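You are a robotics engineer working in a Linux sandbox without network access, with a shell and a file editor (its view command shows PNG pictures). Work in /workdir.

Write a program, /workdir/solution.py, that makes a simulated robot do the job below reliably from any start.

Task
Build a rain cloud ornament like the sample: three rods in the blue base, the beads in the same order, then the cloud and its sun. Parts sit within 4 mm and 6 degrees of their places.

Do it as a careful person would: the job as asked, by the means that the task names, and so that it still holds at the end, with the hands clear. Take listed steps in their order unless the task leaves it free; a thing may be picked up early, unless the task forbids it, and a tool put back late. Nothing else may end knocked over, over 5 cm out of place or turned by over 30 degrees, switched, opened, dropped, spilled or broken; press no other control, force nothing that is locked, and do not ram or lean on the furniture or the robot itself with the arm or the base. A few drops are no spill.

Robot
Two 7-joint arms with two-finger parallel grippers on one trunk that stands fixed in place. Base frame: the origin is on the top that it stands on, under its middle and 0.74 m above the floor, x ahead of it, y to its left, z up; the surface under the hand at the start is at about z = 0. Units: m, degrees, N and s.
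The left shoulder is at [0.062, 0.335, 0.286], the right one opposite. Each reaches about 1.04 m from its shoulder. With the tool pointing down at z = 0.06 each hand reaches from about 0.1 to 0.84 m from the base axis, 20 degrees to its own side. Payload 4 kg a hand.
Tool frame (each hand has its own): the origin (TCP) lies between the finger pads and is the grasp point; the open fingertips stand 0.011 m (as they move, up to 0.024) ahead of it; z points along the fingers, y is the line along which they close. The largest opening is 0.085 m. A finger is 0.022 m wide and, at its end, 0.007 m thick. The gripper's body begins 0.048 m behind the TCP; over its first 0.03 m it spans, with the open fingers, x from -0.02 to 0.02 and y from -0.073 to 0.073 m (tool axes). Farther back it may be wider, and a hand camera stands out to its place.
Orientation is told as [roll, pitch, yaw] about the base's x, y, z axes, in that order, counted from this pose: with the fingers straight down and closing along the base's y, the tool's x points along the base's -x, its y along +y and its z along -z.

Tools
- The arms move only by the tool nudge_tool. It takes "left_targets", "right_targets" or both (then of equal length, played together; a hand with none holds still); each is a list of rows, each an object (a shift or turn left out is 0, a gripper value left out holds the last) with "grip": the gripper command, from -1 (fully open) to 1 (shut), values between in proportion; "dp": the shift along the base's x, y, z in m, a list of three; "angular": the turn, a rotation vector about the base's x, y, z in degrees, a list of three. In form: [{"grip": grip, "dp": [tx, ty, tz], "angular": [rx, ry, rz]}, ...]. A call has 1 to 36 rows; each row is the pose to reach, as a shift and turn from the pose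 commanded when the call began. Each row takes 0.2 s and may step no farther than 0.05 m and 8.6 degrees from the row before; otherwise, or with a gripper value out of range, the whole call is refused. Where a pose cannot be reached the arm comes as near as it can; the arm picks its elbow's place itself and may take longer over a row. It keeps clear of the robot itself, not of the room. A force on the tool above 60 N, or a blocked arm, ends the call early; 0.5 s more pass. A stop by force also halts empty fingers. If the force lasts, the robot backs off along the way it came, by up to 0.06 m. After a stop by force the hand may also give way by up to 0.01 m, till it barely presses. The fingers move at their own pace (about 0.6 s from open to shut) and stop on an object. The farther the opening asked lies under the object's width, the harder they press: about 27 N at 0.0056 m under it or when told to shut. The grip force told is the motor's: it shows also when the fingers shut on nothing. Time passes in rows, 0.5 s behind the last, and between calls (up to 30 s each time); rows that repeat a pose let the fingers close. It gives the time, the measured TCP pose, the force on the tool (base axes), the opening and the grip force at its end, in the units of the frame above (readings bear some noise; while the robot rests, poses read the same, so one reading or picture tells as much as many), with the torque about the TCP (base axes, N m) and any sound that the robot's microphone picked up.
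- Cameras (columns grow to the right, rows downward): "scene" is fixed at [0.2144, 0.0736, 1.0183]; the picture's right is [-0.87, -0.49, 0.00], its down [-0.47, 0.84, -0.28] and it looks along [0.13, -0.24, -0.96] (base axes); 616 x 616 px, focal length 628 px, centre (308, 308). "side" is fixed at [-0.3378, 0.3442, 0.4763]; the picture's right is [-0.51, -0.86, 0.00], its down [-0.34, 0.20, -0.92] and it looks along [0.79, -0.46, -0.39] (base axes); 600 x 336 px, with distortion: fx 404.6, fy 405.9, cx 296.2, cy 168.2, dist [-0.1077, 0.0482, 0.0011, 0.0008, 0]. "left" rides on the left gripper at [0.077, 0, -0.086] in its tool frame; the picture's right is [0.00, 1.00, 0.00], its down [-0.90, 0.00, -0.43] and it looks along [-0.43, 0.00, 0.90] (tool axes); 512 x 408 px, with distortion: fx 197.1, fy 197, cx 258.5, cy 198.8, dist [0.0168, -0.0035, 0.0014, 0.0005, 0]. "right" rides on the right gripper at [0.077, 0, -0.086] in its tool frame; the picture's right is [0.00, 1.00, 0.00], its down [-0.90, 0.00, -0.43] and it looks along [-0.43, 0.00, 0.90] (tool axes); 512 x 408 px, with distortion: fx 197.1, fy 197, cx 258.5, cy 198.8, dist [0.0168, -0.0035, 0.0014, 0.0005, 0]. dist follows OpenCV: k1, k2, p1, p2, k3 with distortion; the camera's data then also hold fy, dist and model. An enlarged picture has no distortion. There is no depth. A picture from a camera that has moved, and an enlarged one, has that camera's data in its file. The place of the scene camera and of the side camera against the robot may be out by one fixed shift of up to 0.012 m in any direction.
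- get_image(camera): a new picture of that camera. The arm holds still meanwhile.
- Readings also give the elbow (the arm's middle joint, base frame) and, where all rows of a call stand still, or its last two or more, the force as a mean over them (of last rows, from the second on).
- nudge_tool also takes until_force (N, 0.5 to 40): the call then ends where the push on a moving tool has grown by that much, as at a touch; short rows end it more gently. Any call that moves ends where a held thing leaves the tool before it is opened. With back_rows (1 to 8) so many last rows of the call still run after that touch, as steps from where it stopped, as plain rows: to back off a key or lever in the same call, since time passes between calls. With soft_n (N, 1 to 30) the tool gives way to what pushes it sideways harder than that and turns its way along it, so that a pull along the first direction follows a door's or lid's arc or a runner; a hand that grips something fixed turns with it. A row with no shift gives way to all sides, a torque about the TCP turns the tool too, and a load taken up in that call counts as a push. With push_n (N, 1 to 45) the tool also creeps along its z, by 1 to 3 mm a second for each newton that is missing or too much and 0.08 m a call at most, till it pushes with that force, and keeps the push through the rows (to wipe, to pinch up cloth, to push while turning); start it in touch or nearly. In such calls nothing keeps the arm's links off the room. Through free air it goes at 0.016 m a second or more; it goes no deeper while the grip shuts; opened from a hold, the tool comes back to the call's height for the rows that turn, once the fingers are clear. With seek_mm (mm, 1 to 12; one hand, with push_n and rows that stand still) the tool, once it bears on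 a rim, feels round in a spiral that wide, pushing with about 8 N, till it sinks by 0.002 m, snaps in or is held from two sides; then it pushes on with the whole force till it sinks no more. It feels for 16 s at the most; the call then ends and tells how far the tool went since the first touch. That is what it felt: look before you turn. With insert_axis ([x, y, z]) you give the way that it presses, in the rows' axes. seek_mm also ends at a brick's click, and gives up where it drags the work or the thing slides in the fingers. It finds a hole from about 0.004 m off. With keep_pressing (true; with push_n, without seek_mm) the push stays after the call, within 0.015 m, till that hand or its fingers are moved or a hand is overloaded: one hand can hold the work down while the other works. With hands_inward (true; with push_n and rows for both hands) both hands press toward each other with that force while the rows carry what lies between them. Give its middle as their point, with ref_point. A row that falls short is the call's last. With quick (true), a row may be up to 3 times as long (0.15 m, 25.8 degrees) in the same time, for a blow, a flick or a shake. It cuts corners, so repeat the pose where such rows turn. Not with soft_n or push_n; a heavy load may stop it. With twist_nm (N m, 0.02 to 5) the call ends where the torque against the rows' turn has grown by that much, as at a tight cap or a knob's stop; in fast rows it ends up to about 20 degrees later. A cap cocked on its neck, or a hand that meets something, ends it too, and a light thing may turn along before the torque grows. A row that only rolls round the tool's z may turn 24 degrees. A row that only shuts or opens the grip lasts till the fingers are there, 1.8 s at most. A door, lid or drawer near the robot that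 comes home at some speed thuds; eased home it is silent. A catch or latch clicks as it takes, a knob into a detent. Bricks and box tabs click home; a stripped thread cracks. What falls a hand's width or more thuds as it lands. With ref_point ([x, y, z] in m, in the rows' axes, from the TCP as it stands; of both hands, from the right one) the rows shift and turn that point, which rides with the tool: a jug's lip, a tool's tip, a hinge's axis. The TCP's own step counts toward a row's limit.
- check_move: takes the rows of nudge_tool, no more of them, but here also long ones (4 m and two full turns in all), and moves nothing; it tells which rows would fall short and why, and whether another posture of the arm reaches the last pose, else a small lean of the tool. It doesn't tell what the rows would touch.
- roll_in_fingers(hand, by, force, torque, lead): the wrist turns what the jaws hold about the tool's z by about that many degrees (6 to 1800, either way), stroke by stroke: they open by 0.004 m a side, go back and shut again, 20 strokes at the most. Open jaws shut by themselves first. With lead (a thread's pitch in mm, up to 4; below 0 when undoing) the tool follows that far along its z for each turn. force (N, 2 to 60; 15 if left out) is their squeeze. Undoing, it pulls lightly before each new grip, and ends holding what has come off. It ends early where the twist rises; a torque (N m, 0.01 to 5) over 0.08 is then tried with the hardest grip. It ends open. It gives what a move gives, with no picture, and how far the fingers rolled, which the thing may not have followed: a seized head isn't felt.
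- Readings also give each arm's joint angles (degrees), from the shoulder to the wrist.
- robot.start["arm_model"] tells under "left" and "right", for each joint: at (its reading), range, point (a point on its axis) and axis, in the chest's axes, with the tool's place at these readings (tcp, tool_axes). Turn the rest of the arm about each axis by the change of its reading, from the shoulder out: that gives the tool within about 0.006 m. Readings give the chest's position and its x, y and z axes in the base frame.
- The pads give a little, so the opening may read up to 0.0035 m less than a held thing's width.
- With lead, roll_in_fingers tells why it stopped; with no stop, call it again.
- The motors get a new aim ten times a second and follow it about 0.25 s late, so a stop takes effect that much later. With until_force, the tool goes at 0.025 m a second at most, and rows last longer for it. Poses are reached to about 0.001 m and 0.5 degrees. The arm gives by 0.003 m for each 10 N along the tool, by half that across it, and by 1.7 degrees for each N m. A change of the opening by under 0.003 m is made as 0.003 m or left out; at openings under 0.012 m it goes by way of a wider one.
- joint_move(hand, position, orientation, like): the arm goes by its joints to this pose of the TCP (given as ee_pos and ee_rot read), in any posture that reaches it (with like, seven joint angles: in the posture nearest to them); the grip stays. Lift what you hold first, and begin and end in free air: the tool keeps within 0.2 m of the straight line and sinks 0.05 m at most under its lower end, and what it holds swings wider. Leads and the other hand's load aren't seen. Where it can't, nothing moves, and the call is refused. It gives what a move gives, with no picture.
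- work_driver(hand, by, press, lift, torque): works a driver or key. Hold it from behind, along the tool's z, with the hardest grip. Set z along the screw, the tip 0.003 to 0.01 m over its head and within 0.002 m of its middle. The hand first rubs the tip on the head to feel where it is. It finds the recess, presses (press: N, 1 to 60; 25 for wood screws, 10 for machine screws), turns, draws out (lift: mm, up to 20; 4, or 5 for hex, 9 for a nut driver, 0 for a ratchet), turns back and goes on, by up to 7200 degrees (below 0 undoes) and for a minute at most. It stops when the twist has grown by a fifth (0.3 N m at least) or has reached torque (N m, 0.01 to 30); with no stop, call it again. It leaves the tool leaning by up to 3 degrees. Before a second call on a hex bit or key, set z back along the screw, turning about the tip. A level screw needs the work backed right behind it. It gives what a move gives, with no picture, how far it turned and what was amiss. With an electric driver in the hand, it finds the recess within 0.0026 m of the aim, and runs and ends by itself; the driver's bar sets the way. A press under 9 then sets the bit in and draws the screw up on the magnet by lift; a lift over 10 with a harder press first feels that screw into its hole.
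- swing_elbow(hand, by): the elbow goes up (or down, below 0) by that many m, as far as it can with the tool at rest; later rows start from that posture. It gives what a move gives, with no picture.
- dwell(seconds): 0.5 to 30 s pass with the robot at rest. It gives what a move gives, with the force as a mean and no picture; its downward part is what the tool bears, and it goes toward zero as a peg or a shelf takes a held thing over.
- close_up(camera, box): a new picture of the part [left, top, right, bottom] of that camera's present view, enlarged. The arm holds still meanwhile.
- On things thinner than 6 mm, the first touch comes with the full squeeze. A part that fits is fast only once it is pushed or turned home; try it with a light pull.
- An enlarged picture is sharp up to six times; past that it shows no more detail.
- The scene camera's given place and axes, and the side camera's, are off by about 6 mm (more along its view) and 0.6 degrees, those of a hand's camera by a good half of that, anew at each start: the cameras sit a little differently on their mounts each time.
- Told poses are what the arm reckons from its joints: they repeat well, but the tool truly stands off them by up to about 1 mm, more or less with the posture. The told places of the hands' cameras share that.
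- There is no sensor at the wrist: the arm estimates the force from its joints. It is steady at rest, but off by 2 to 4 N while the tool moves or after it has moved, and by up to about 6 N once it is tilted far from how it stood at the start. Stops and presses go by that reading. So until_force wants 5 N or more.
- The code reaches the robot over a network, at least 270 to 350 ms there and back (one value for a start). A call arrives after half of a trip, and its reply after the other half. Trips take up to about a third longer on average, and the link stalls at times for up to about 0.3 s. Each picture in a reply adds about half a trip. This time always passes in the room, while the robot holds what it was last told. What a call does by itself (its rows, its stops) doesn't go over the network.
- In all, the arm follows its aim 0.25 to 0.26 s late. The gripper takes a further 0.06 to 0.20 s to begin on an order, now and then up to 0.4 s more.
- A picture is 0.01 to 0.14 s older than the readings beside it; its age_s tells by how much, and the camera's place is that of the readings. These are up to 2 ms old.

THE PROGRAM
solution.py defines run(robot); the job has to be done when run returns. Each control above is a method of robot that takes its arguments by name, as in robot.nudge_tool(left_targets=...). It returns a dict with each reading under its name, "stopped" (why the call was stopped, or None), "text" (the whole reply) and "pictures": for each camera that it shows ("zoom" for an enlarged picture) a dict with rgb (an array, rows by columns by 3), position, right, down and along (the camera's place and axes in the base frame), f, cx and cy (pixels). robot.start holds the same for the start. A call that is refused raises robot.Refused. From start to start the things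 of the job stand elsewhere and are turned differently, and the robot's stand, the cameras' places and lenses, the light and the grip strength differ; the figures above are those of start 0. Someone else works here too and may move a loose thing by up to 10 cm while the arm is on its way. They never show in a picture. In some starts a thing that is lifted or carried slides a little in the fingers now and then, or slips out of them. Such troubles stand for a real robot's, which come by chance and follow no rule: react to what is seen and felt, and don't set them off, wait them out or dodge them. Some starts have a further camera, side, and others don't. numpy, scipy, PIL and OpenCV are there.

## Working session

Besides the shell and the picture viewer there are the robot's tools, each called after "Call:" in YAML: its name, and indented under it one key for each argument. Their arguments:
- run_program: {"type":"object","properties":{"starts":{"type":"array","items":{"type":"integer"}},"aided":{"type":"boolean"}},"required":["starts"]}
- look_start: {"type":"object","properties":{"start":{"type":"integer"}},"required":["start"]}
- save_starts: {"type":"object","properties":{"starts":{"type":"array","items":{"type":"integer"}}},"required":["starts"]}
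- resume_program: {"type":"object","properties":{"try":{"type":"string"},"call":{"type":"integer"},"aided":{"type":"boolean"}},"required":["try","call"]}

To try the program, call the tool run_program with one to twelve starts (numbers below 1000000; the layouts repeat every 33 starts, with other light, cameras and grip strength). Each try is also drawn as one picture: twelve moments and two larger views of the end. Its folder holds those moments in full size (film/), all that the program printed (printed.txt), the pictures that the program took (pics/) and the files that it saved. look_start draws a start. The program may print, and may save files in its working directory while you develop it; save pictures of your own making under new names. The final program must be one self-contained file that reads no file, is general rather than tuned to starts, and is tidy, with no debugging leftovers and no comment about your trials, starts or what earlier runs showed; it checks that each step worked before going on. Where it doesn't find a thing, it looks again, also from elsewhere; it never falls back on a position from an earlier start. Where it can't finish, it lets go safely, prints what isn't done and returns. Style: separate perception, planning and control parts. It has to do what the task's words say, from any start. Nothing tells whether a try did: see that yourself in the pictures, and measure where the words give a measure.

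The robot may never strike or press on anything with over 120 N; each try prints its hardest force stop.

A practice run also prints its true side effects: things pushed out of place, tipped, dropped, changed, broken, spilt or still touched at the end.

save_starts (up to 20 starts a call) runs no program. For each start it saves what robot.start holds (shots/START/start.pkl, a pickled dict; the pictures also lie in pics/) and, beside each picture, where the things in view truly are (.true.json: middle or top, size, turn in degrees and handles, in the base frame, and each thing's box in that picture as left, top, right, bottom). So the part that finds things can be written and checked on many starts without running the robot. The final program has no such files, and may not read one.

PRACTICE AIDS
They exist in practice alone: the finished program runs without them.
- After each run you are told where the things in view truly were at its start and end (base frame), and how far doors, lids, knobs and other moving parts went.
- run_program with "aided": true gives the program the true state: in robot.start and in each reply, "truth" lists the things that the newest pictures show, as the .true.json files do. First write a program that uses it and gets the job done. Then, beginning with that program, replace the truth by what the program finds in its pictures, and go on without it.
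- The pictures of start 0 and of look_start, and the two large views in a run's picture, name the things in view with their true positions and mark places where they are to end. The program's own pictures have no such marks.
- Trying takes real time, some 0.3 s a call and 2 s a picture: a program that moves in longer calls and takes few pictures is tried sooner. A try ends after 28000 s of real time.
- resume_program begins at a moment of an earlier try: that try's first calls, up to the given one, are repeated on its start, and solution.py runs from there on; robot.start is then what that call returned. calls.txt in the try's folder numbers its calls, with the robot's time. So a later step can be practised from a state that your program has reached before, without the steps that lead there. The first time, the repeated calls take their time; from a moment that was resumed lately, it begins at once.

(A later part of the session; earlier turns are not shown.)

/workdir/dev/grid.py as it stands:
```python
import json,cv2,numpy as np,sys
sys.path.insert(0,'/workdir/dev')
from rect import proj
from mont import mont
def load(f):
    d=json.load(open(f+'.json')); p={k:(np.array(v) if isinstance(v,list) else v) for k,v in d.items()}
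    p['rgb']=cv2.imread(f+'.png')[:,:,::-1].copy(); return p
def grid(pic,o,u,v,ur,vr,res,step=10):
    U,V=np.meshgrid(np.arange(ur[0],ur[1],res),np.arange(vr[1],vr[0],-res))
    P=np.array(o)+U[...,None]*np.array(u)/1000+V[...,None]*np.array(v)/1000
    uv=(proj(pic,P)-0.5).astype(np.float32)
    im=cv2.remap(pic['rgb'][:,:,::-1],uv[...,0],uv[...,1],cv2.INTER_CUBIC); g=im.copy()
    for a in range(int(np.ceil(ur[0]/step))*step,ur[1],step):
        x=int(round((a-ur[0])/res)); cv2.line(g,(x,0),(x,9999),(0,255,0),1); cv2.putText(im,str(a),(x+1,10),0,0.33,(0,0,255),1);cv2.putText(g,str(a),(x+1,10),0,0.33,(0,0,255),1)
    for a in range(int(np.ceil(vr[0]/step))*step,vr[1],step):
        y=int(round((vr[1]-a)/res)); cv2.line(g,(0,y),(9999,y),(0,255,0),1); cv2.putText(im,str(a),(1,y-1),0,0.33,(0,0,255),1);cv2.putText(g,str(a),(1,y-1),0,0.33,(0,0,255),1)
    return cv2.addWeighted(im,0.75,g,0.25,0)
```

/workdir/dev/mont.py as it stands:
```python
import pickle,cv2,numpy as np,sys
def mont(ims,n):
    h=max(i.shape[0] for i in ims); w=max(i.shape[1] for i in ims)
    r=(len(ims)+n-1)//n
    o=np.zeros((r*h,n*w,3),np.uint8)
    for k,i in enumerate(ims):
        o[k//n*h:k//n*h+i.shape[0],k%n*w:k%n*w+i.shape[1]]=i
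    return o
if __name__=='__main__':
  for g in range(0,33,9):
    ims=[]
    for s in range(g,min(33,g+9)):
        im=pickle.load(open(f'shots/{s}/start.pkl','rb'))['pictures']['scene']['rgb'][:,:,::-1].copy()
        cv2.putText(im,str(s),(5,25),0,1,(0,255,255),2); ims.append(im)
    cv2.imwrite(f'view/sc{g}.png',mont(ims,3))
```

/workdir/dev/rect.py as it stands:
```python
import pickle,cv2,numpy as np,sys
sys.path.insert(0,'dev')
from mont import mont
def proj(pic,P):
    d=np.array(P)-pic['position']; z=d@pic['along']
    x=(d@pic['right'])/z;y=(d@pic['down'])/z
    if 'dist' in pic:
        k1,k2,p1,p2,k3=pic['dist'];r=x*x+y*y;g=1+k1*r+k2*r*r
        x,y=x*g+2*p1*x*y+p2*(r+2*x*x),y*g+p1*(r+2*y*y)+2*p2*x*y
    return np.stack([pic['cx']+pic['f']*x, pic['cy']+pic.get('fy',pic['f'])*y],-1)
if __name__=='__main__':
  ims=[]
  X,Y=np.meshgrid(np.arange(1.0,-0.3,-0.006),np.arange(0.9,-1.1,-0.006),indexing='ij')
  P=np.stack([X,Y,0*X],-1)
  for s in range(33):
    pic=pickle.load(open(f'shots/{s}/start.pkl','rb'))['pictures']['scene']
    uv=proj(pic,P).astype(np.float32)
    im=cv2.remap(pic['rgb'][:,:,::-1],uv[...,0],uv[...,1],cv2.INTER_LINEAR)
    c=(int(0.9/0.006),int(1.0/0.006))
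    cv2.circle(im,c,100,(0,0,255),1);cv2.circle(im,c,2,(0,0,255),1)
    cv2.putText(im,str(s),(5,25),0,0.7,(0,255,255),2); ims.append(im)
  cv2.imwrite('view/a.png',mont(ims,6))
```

View /workdir/view/a.png

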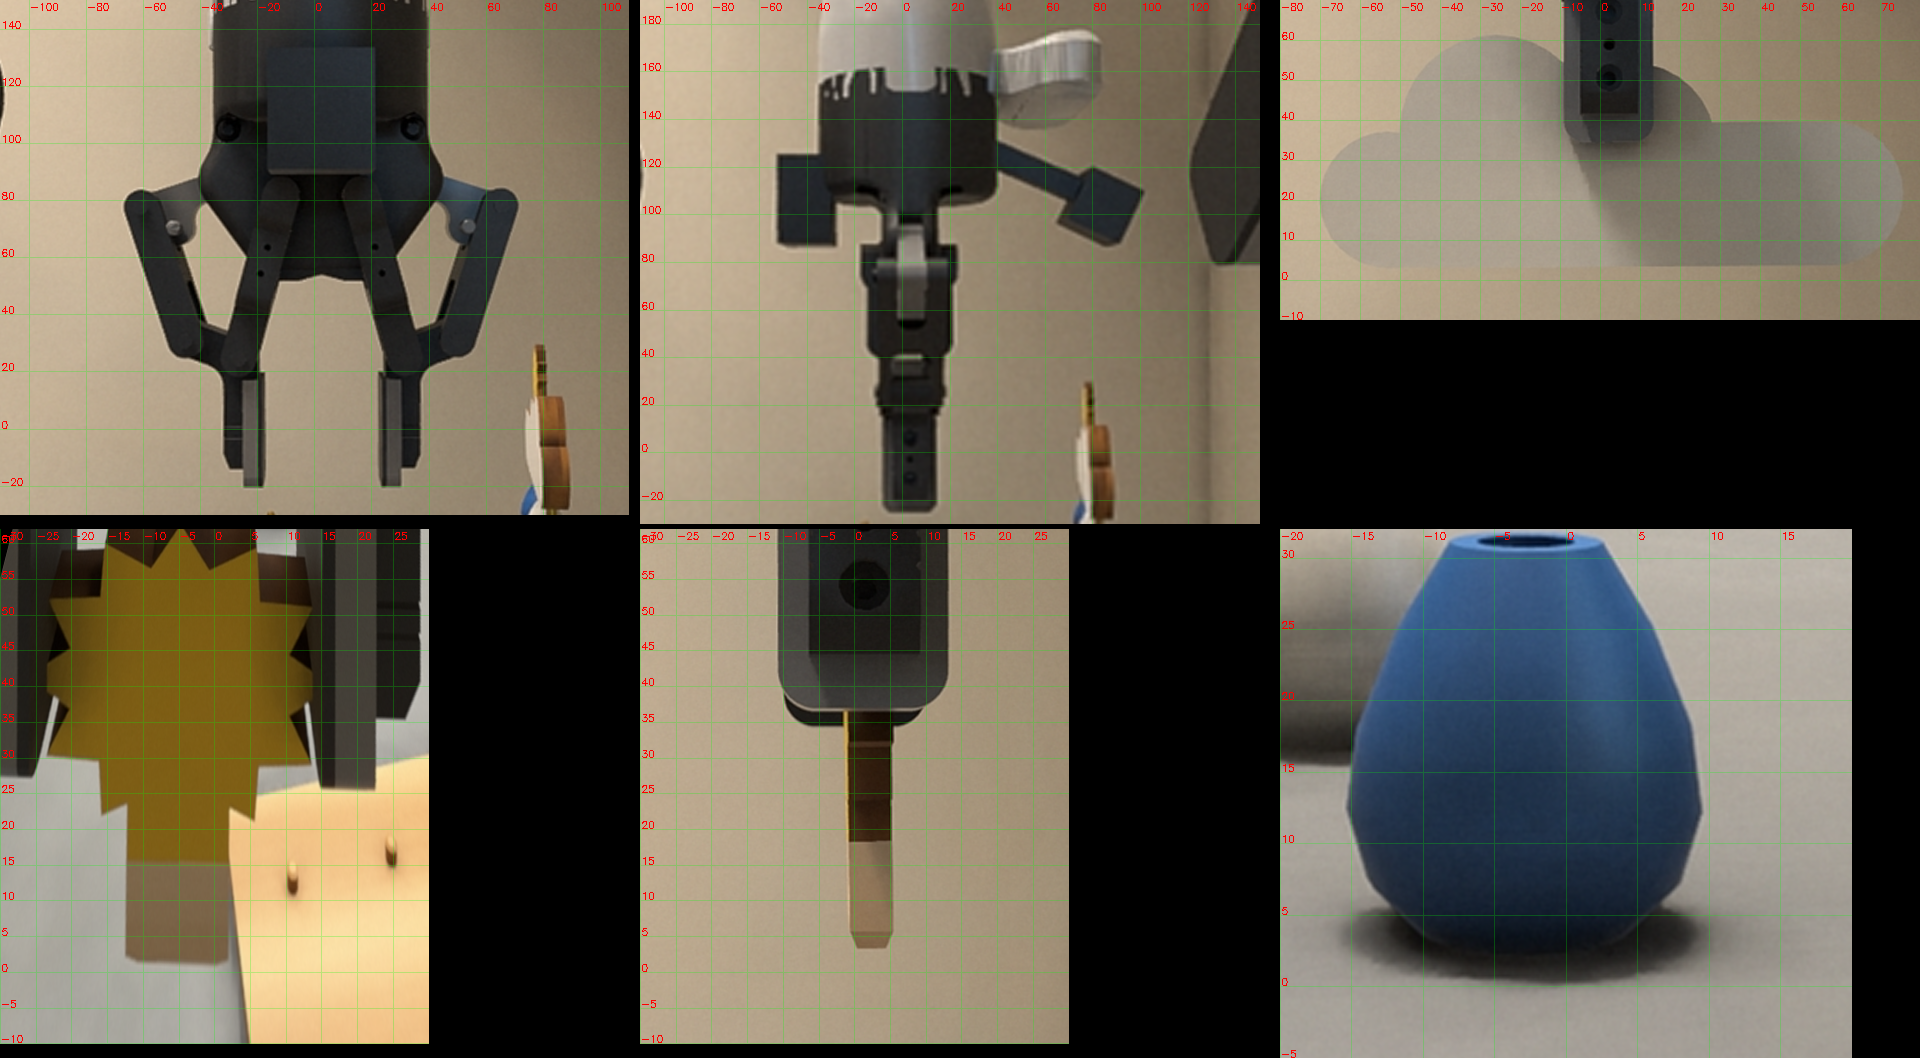

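```bash
cd /workdir; python3 - <<'E'
import sys;sys.path.insert(0,'dev')
from grid import *
d='runs/005_start0/pics/'
a=grid(load(d+'053_left'),[0.0,0,0],[0,1,0],[0,0,1],(-110,110),(-30,250),0.6,20)
b=grid(load(d+'050_left'),[0,0,0.1],[1,0,0],[0,1,0],(-130,110),(-100,100),0.5,20)
import pickle
c=grid(pickle.load(open('shots/0/start.pkl','rb'))['pictures']['side'],[0,0,0],[1,0,0],[0,0,1],(-130,110),(-30,250),0.6,20)
d4='runs/004_start0/pics/'
cs,sn=np.cos(np.radians(-82)),np.sin(np.radians(-82))
e=grid(load(d4+'018_zoom'),[0.537,-0.408,0],[cs,sn,0],[0,0,1],(-100,100),(-10,250),0.5,20)
cv2.imwrite('view/a.png',mont([a,b,c,e],4))
E
mkdir -p src; cat > src/00_head.py <<'E'
"""Builds the rain cloud ornament after its sample: rods, beads, cloud and sun."""
import itertools
from dataclasses import dataclass

import cv2
import numpy as np
from scipy import ndimage
from scipy.spatial.transform import Rotation

# ======================================================================================
# Geometry and the shapes of the parts (metres, degrees; a pose is a 4 x 4 matrix)
# ======================================================================================

MM = 0.001
UP = np.array([0.0, 0.0, 1.0])


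def shift(x=0.0, y=0.0, z=0.0):
    pose = np.eye(4)
    pose[:3, 3] = x, y, z
    return pose


def turn(x=0.0, y=0.0, z=0.0):
    """The pose turned by this rotation vector."""
    pose = np.eye(4)
    pose[:3, :3] = cv2.Rodrigues(np.radians([x, y, z]).astype(float))[0]
    return pose


def place(pose, points):
    """Points of a frame, told in the frame in which its pose is given."""
    return np.asarray(points, float) @ pose[:3, :3].T + pose[:3, 3]


def inverse(pose):
    return np.linalg.inv(pose)


def length(vectors):
    return np.linalg.norm(vectors, axis=-1)


def unit(vectors):
    return vectors / np.maximum(length(vectors), 1e-12)[..., None]


def bearing(vector):
    return np.degrees(np.arctan2(vector[1], vector[0]))


def angle_between(a, b):
    return np.degrees(np.arccos(np.clip(unit(a) @ unit(b), -1, 1)))


def turn_between(start, end):
    """The rotation vector, in the outer frame, that leads from one pose to the other."""
    return Rotation.from_matrix(end[:3, :3] @ start[:3, :3].T).as_rotvec(degrees=True)


def raised(pose, height):
    return shift(z=height) @ pose


def straight_line(start, end, step=0.04, turn_step=7.5):
    """Evenly spaced poses after start, up to and including end."""
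    way, spin = end[:3, 3] - start[:3, 3], turn_between(start, end)
    count = int(max(length(way) / step, length(spin) / turn_step)) + 1
    bare = shift(*-start[:3, 3]) @ start
    return [shift(*(start[:3, 3] + way * part)) @ turn(*(spin * part)) @ bare
            for part in np.arange(1, count + 1) / count]


TOOL_DOWN = turn(y=180)

# Every part's frame has its origin in the middle of its foot, z up and x along its length.
# The lettered front of the base looks along -y, and the cloud's slot is at its +x end.
BASE_SIZE = np.array([150, 72, 30]) * MM
HOLES = np.array([[-42, 0, 30], [0, 0, 30], [42, 0, 30]]) * MM
HOLE_DEPTH = 24 * MM
ROD_LENGTH = 132 * MM
BEAD_HEIGHT = 27 * MM
BEAD_BELLY = 9 * MM
POCKET_DEPTH = 16 * MM
SLOT = np.array([48, 0, 36]) * MM
SLOT_DEPTH = 14 * MM

# Rounded boxes that enclose each kind of thing: middle, half sizes, rounding (mm).
SOLIDS = {
    "base": [((0, 0, 15), (75, 36, 15), 0)],
    "rod": [((0, 0, 66), (0, 0, 63), 3)],
    "bead": [((0, 0, 13), (0, 0, 3), 12.5)],
    "cloud": [((0, 0, 18), (72.5, 7.5, 18), 0), ((-13, 0, 45), (38, 7.5, 13), 0)],
    "sun": [((0, 0, 39), (19, 3, 19), 0), ((0, 0, 10), (7, 3, 10), 0)],
    "holder": [((0, 0, 13), (85, 65, 13), 0), ((-10, 50, 20), (63, 13, 20), 0)],
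    "board": [((0, 0, 6), (75, 75, 6), 0)] + [((x, y, 14), (0, 0, 4), 2.5)
                                              for x in (-48, 0, 48) for y in (-48, 0, 48)],
    "sample": [((0, 0, 32), (92, 52, 32), 0), ((0, 0, 150), (75, 15, 92), 0)],
}


@dataclass(eq=False)
class Thing:
    kind: str
    pose: np.ndarray
    colour: str = ""

    @property
    def middle(self):
        return place(self.pose, np.array(SOLIDS[self.kind][0][0]) * MM)

    @property
    def lean(self):
        return angle_between(self.pose[:3, 2], UP)

    def __str__(self):
        return f"{self.colour} {self.kind}".strip()


class Setback(Exception):
    """A step did not work out; the scene has to be looked at afresh."""

E
cat > src/20_planning.py <<'E'

# ======================================================================================
# Planning
# ======================================================================================


class Arm:
    """Kinematics of one arm, in the posture with the elbow straight above its reach."""

    LOW = np.array([-170, -100, -175, 12, -150, 12, -163])
    HIGH = np.array([170, 120, 175, 142, 150, 112, 163])

    def __init__(self, model, chest):
        points = np.array(model["point"]) + chest
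        self.side = -np.sign(model["axis"][0][2])
        self.shoulder = np.array([*points[0, :2], points[1, 2]])
        self.links = length(np.diff([*points[1::2], np.add(model["tcp"], chest)], axis=0))

    def chain(self, joints):
        """Elbows, wrists and tool poses for rows of joint angles."""
        q = np.atleast_2d(joints) * [-self.side, 1, self.side, 1, self.side, 1, self.side]
        upper = Rotation.from_euler("ZY", q[:, :2], degrees=True).as_matrix()
        fore = upper @ Rotation.from_euler("ZY", q[:, 2:4], degrees=True).as_matrix()
        tool = fore @ Rotation.from_euler("ZYZ", q[:, 4:] + [0, 0, 180], degrees=True).as_matrix()
        elbows = self.shoulder + self.links[0] * upper[:, :, 2]
        wrists = elbows + self.links[1] * fore[:, :, 2]
        poses = np.tile(np.eye(4), (len(q), 1, 1))
        poses[:, :3, :3] = tool
        poses[:, :3, 3] = wrists + self.links[2] * tool[:, :, 2]
        return elbows, wrists, poses

    def joints(self, poses):
        """Rows of joint angles for tool poses; out of reach, the elbow comes out straight."""
        poses = np.reshape(poses, (-1, 4, 4))
        upper, fore, hand = self.links
        wrist = poses[:, :3, 3] - hand * poses[:, :3, 2] - self.shoulder
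        pan = np.arctan2(wrist[:, 1], wrist[:, 0])
        cosine = (length(wrist) ** 2 - upper ** 2 - fore ** 2) / (2 * upper * fore)
        bend = np.arccos(np.clip(cosine, -1, 1))
        stoop = (np.arctan2(length(wrist[:, :2]), wrist[:, 2])
                 - np.arctan2(fore * np.sin(bend), upper + fore * np.cos(bend)))
        forearm = Rotation.from_euler("ZY", np.c_[pan, stoop + bend]).as_matrix()
        rest = forearm.transpose(0, 2, 1) @ poses[:, :3, :3] * [-1, -1, 1]
        return np.degrees(np.c_[-self.side * pan, stoop, 0 * pan, bend,
                                self.side * np.arctan2(rest[:, 1, 2], rest[:, 0, 2]),
                                np.arccos(np.clip(rest[:, 2, 2], -1, 1)),
                                self.side * np.arctan2(rest[:, 2, 1], -rest[:, 2, 0])])

    def slack(self, joints):
        """Degrees left to the nearest joint limit, for each row."""
        return np.minimum(joints - self.LOW, self.HIGH - joints).min(axis=-1)


def fingertip_reach(opening):
    """How far the fingertips stand ahead of the TCP: they swing on a link as they close."""
    return np.sqrt(0.0575 ** 2 - (opening / 2 - 0.0057) ** 2) - 0.033


def hand_balls(opening):
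    """The hand and wrist as balls (x, y, z, radius) in the tool frame."""
    half, tip = opening / 2 / MM, fingertip_reach(opening) / MM
    side = [(x, half + 3.5, tip - 3.3 - 6 * k, 3.8) for x in (-8, -3, 3, 8) for k in range(6)]
    side += [(0, half + 7.5, tip - 13 - 7 * k, 7.5) for k in range(5)]
    for x in (-1, 1):
        side += list(np.linspace((5 * x, half + 25, tip - 51, 10), (5 * x, 53 + 0.3 * half, -74, 10), 6))
        side += list(np.linspace((12 * x, half + 6, tip - 64, 8), (12 * x, 14, -80, 8), 5))
        side += [(6 * x, half + 11, tip - 48, 10), (3 * x, 6, -60, 12), (3 * x, 18, -62, 12)]
    side += [(0, 24, -86, 21), (60, 24, -155, 26)]
    ring = np.radians(np.arange(15, 180, 30))
    side += [(26 * np.cos(a), 26 * np.sin(a), -112, 13) for a in ring]
    middle = [(-43, 0, -97, 21), (-43, 0, -112, 21), (81, 0, -100, 21), (55, 0, -118, 12), (0, 0, -140, 40)]
    middle += [(0, 0, z, 46) for z in range(-175, -320, -28)]
    return np.vstack([side, np.multiply(side, [1, -1, 1, 1]), middle]) * MM


def thing_balls(kind, pose):
    """A carried thing as balls, in the frame in which its pose is given."""
    balls = []
    for middle, half, rounding in SOLIDS[kind]:
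        core = np.array(half) - min(half)
        spans = [np.linspace(-h, h, int(h / 4) + 1 + (h > 0)) for h in core]
        points = place(pose, (np.array(list(itertools.product(*spans))) + middle) * MM)
        balls.append(np.c_[points, np.full(len(points), (rounding + min(half)) * MM)])
    return np.vstack(balls)


def thing_solids(things):
    return [(thing.pose @ shift(*np.multiply(middle, MM)), np.multiply(half, MM), rounding * MM)
            for thing in things for middle, half, rounding in SOLIDS[thing.kind]]


def capsule(start, end, radius):
    way = np.subtract(end, start)
    pose = shift(*(start + way / 2)) @ turn(z=bearing(way)) @ turn(y=angle_between(way, UP))
    return pose, np.array([0, 0, length(way) / 2]), radius


def column_solid(arm):
    return capsule(arm.shoulder * [1, 1, 0], arm.shoulder, 0.07)


def arm_solids(arm, joints):
    (elbow,), (wrist,), (tool,) = arm.chain(joints)
    return [capsule(arm.shoulder, elbow, 0.08), capsule(elbow, wrist, 0.075),
            capsule(wrist, place(tool, (0, 0, -0.12)), 0.07),
            (tool @ shift(0.022, 0, -0.08), np.array([0.06, 0.055, 0.085]), 0.04)]


MAST_SOLIDS = [capsule(np.zeros(3), UP, 0.035),
               (shift(0, 0, 0.015), np.array([0.018, 0.018, 0.0]), 0.03),
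               (shift(-0.015, 0, 0.075), np.array([0.06, 0.012, 0.025]), 0.025)]


class Room:
    """What an arm has to keep clear of: rounded boxes, and walls as (normal, distance)."""

    def __init__(self, solids, walls):
        self.frames = np.array([inverse(pose)[:3] for pose, _, _ in solids], np.float32)
        self.halves = np.array([half for _, half, _ in solids], np.float32)
        self.roundings = np.array([rounding for _, _, rounding in solids], np.float32)
        self.walls = walls

    def gaps(self, points, radii):
        """For each set of balls (sets x balls x 3), the least distance to anything."""
        flat = points.reshape(-1, 3).T.astype(np.float32)
        nearest = (self.walls[:, 2:] - self.walls[:, :2] @ flat[:2]).min(axis=0)
        for frame, half, rounding in zip(self.frames, self.halves, self.roundings):
            beyond = np.maximum(np.abs(frame[:, :3] @ flat + frame[:, 3:]) - half[:, None], 0)
            nearest = np.minimum(nearest, np.sqrt((beyond * beyond).sum(axis=0)) - rounding)
        return (nearest.reshape(points.shape[:2]) - radii).min(axis=1)


class Space:
    """The poses and paths that are open to one arm, with its hand and load given as balls."""

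    TRAVEL_GAP = 0.02

    def __init__(self, arm, balls, room):
        self.arm, self.balls, self.room = arm, balls, room

    def gaps(self, joints, table_allowance=0.0):
        """The least distance of arm, hand and load to anything, for rows of joint angles."""
        elbows, wrists, poses = self.arm.chain(joints)
        hand = self.balls[:, :3] @ poses[:, :3, :3].transpose(0, 2, 1) + poses[:, None, :3, 3]
        limbs = np.concatenate([np.linspace((self.arm.shoulder + elbows) / 2, elbows, 5, axis=1),
                                np.linspace(elbows, wrists, 8, axis=1)], axis=1)
        radii = np.r_[self.balls[:, 3], np.full(limbs.shape[1], 0.055)]
        gaps = self.room.gaps(np.concatenate([hand, limbs], axis=1), radii)
        table = (hand[:, :, 2] - self.balls[:, 3]).min(axis=1) + table_allowance
        from_column = hand - self.arm.shoulder
        from_column[:, :, 2] = np.maximum(from_column[:, :, 2], 0)
        column = (length(from_column) - self.balls[:, 3]).min(axis=1) - 0.06
        return np.minimum.reduce([gaps, table, column])

    def gap_at(self, poses, table_allowance=0.0):
        """The least gap over these tool poses; far below zero if one is out of reach."""
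        joints = self.arm.joints(poses)
        if self.arm.slack(joints).min() < 0 or np.ptp(joints, axis=0).max() > 120:
            return -1.0
        return self.gaps(joints, table_allowance).min()

    def _free(self, start, end, gap):
        count = int((np.abs(end - start) * [1, 1, 1, 1, 0.5, 0.5, 0.2]).max() / 1.5) + 2
        return self.gaps(np.linspace(start, end, count)).min() >= gap

    def _lifted(self, joints, height):
        """These joints with the tool raised to a height, and drawn in as far as that needs."""
        pose = self.arm.chain(joints)[2][0]
        pose[2, 3] = max(pose[2, 3], height)
        inward = unit((self.arm.shoulder - pose[:3, 3]) * [1, 1, 0])
        options = self.arm.joints([shift(*(inward * way)) @ pose for way in (0, 0.05, -0.05, 0.1, -0.1, 0.2)])
        usable = (self.arm.slack(options) >= min(0, self.arm.slack(joints))) & (np.abs(options - joints).max(axis=1) < 120)
        return options[usable][0] if usable.any() else joints

    def path(self, start, end):
        """Joint waypoints from start to end that keep clear of everything, or None."""
        gap = min(self.TRAVEL_GAP, self.gaps(np.array([start, end])).min() - 0.002)
        for height in (0.0, 0.12, 0.2, 0.26, 0.32, 0.38, 0.44):
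            way = [start, self._lifted(start, height), self._lifted(end, height), end]
            if all(self._free(a, b, gap) for a, b in zip(way, way[1:])):
                return self._shortened(way, gap)
        way = self._explore(start, end, gap)
        return way and self._shortened(way, gap)

    def _explore(self, start, end, gap):
        """Grows a tree of free moves from either end until the two can be joined."""
        random = np.random.default_rng(0)
        trees = [[[start]], [[end]]]
        for attempt in range(1200):
            tree, other = trees[attempt % 2], trees[1 - attempt % 2]
            branch = tree[random.integers(len(tree))]
            node = np.clip(branch[-1] + random.normal(0, [20, 12, 0, 12, 20, 20, 50]) * random.random(),
                           self.arm.LOW, self.arm.HIGH)
            node = self._lifted(node, random.uniform(0.0, 0.45))
            if not self._free(branch[-1], node, gap):
                continue
            tree.append(branch + [node])
            partner = min(other, key=lambda way: length((way[-1] - node)[:6]))
            if self._free(node, partner[-1], gap):
                way = tree[-1] + partner[::-1]
                return way[::-1] if attempt % 2 else way
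        return None

    def _shortened(self, way, gap):
        kept, at = [way[0]], 0
        while at < len(way) - 1:
            at = next(k for k in range(len(way) - 1, at, -1)
                      if k == at + 1 or self._free(way[at], way[k], gap))
            kept.append(way[at])
        return kept

    def poses_along(self, way):
        """Tool poses along joint waypoints, each within one row's step of the last."""
        poses = []
        for start, end in zip(way, way[1:]):
            dense = self.arm.chain(np.linspace(start, end, int(np.abs(end - start).max() * 2) + 2))[2]
            turns = Rotation.from_matrix(dense[1:, :3, :3] @ dense[:-1, :3, :3].transpose(0, 2, 1))
            effort = np.cumsum(np.maximum(length(np.diff(dense[:, :3, 3], axis=0)) / 0.04,
                                          np.degrees(turns.magnitude()) / 7.2))
            marks = np.linspace(0, effort[-1], int(effort[-1]) + 2)[1:]
            poses += list(dense[1:][np.minimum(np.searchsorted(effort, marks), len(effort) - 1)])
        return poses

E
cat > src/30_control.py <<'E'

# ======================================================================================
# Control
# ======================================================================================


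class Hand:
    """One arm with its gripper: sends the moves and keeps the newest readings."""

    def __init__(self, robot, name):
        self.robot, self.name = robot, name
        self.arm = Arm(robot.start["arm_model"][name], np.array(robot.start["chest position"]))
        self.load = None  # the thing that is held, with its pose in the tool frame
        self._read(robot.start)
        self.aim = self.pose

    def _read(self, reply):
        self.pose = shift(*reply[f"{self.name}_ee_pos"])
        self.pose[:3, :3] = (Rotation.from_euler("xyz", reply[f"{self.name}_ee_rot"], degrees=True).as_matrix()
                             @ TOOL_DOWN[:3, :3])
        self.joints = np.array(reply[f"{self.name}_joint angles"])
        self.force = np.array(reply[f"{self.name}_wrist_force"])
        self.opening = reply[f"{self.name}_grip_width"]
        self.stopped = reply["stopped"]

    def _rows(self, poses):
        return [{"dp": (pose[:3, 3] - self.aim[:3, 3]).tolist(),
                 "angular": turn_between(self.aim, pose).tolist()} for pose in poses]

    def follow(self, poses, opening=None, **options):
        """Plays poses as rows; tells whether they all ran without a stop."""
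        for first in range(0, len(poses), 36):
            batch = poses[first:first + 36]
            rows = self._rows(batch)
            if opening is not None:
                rows[0]["grip"] = float(np.clip(1 - 2 * opening / 0.085, -1, 1))
            self._read(self.robot.nudge_tool(**{f"{self.name}_targets": rows}, **options))
            if self.stopped or length(self.pose[:3, 3] - batch[-1][:3, 3]) > 0.01:
                self.aim = self.pose
                return False
            self.aim = batch[-1]
        return True

    def move(self, pose, step=0.04, **options):
        return self.follow(straight_line(self.aim, pose, step), **options)

    def grip(self, opening):
        self.follow([self.aim], opening)

    def posture(self):
        """The joint angles for the present pose with the elbow set upright."""
        joints = self.arm.joints(self.aim)[0]
        joints[6] += 360 * round((self.joints[4] + self.joints[6] - joints[4] - joints[6]) / 360)
        return joints

    def set_posture(self, joints):
        pose = self.arm.chain(joints)[2][0]
        angles = Rotation.from_matrix((pose @ TOOL_DOWN)[:3, :3]).as_euler("xyz", degrees=True)
        self._read(self.robot.joint_move(hand=self.name, position=pose[:3, 3].tolist(),
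                                         orientation=angles.tolist(), like=joints.tolist()))
        self.aim = self.pose if self.stopped else pose

E
```

```text
(no output)
```

View /workdir/view/a.png

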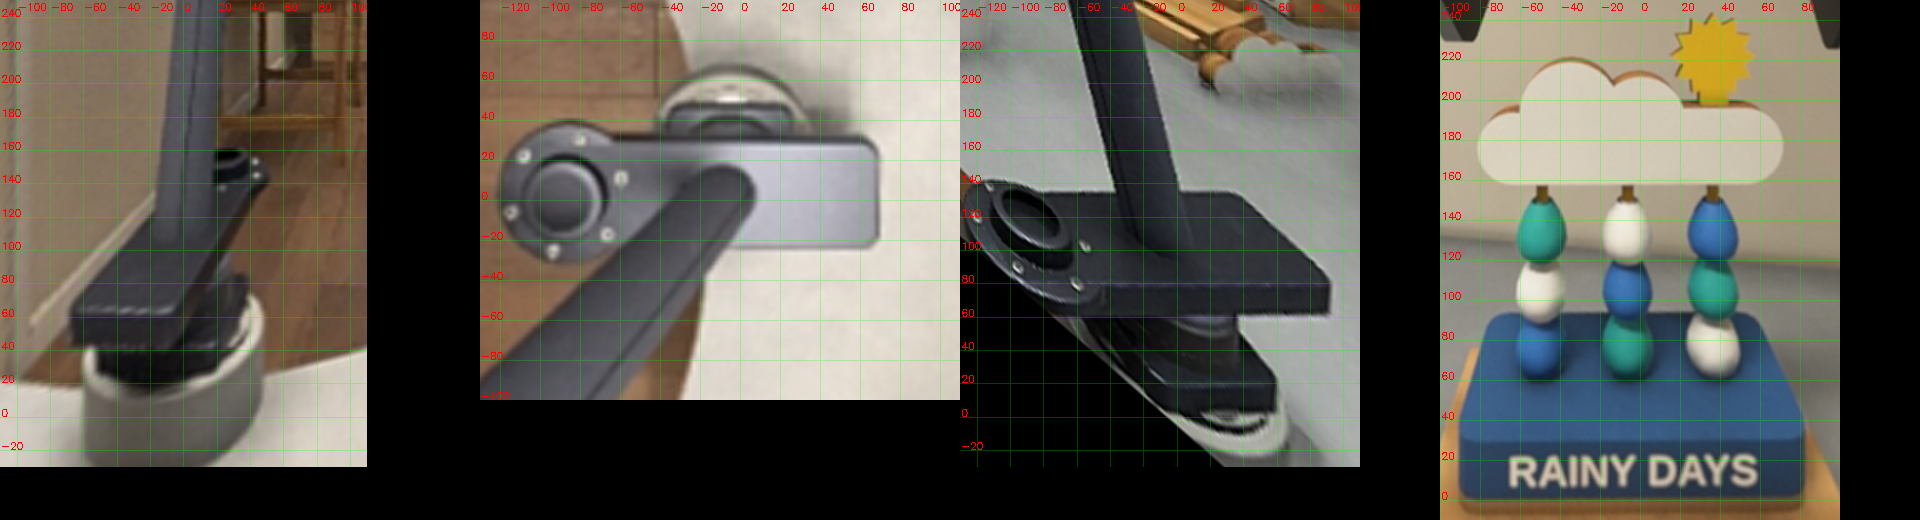

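```bash
cd /workdir; python3 - <<'E'
s=open('src/20_planning.py').read()
a=s.index('MAST_SOLIDS'); b=s.index('class Room')
s=s[:a]+'''MAST_SOLIDS = [capsule(np.array([-0.01, 0, 0.1]), np.array([-0.15, 0, 0.9]), 0.03),
               (shift(0, 0, 0.02), np.array([0.005, 0.005, 0.02]), 0.042),
               (shift(-0.025, 0, 0.09), np.array([0.09, 0.022, 0.008]), 0.01)]


'''+s[b:]
open('src/20_planning.py','w').write(s)
E
cat > dev/job_calib.py <<'E'
import pickle, time
def truth_things(truth):
    out=[]
    K={'ornament base':'base','raindrop bead':'bead','brass rod':'rod','plywood cloud':'cloud','plywood sun':'sun','sample ornament':'sample','rod holder':'holder','bead board':'board'}
    for t in truth:
        c=t['centre']; out.append(Thing(K[t['name']],shift(c[0],c[1],t['foot_top_z'][0])@turn(z=t['yaw']),'lying' if t['tilt']>30 else ''))
    return out
def run(robot):
    hands={n:Hand(robot,n) for n in ('left','right')}
    things=truth_things(robot.start['truth'])
    base=[t for t in things if t.kind=='base'][0]
    walls=np.array([[1,0,0.8]])
    log=[]
    def zoom(h,box,tag):
        p=robot.close_up(camera=h.name,box=[int(b) for b in box])['pictures']['zoom']
        log.append(dict(hand=h.name,tag=tag,pic=p,pose=h.pose,opening=h.opening,box=box,joints=h.joints))
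    def space(h):
        o=[x for x in hands.values() if x is not h][0]
        slab=[(shift(0.6,-0.2,0.12),np.array([0.1,0.4,0.12]),0)] if not any(t.kind=='sample' for t in things) else []
        return Space(h.arm,hand_balls(h.opening),Room(thing_solids(things)+MAST_SOLIDS+[column_solid(o.arm)]+arm_solids(o.arm,o.joints)+slab,walls))
    def travel(h,q):
        t=time.time(); sp=space(h); way=sp.path(h.posture(),q)
        if way is None: print('no path');return False
        t1=time.time(); ok=h.follow(sp.poses_along(way))
        print(h.name,len(way),q.round(),h.joints,ok,h.stopped,round(t1-t,2),round(time.time()-t1,2),((h.pose-h.aim)[:3,3]*1000).round(1))
        if abs(h.joints[2])>15: h.set_posture(q); print('   reset',h.joints)
        return True
    for h in hands.values():
        zoom(h,[120,192,390,408],'all')
        zoom(h,[70,230,210,342],'l');zoom(h,[310,230,450,342],'r');zoom(h,[165,248,365,408],'palm')
        h.move(shift(-0.1,0,0.4-h.pose[2,3])@h.aim); h.set_posture(np.clip(h.posture(),Arm.LOW,Arm.HIGH))
    def park(h):
        q=np.array([45 if h.name=='left' else -45,-20,0,100,0,100,0.]); travel(h,q)
    for h in hands.values(): park(h)
    for h in hands.values():
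        c=place(base.pose,[0,0,0.03]); az=bearing(c-h.arm.shoulder)
        for yaw,tilt,d,dx in [(-135,0,.1,.02),(-45,0,.1,.02),(45,0,.1,.02),(135,0,.1,.02),(90,20,.08,.02),(90,-20,.08,.02),(0,0,.2,.04),(0,0,.1,.07)]:
            P=shift(*c)@turn(z=az+180+yaw)@turn(y=tilt)@TOOL_DOWN@shift(-dx,0,-d)
            if space(h).gap_at([P])<0.01: print('skip',yaw,tilt);continue
            if not travel(h,h.arm.joints(P)[0]): continue
            v=np.array([dx,0,d])-[0.077,0,-0.086]; vv=198.8+197*(v@[-0.903,0,-0.4295])/(v@[-0.4295,0,0.903])
            hh=197*0.065/np.linalg.norm(v); vv=max(vv,hh+1)
            zoom(h,[258-hh*1.25,vv-hh,258+hh*1.25,vv+hh],'holes')
        park(h)
    pickle.dump(dict(log=log,base=base.pose),open('log.pkl','wb'))
E
cat src/00_head.py src/20_planning.py src/30_control.py dev/job_calib.py > solution.py
```

```text
(no output)
```

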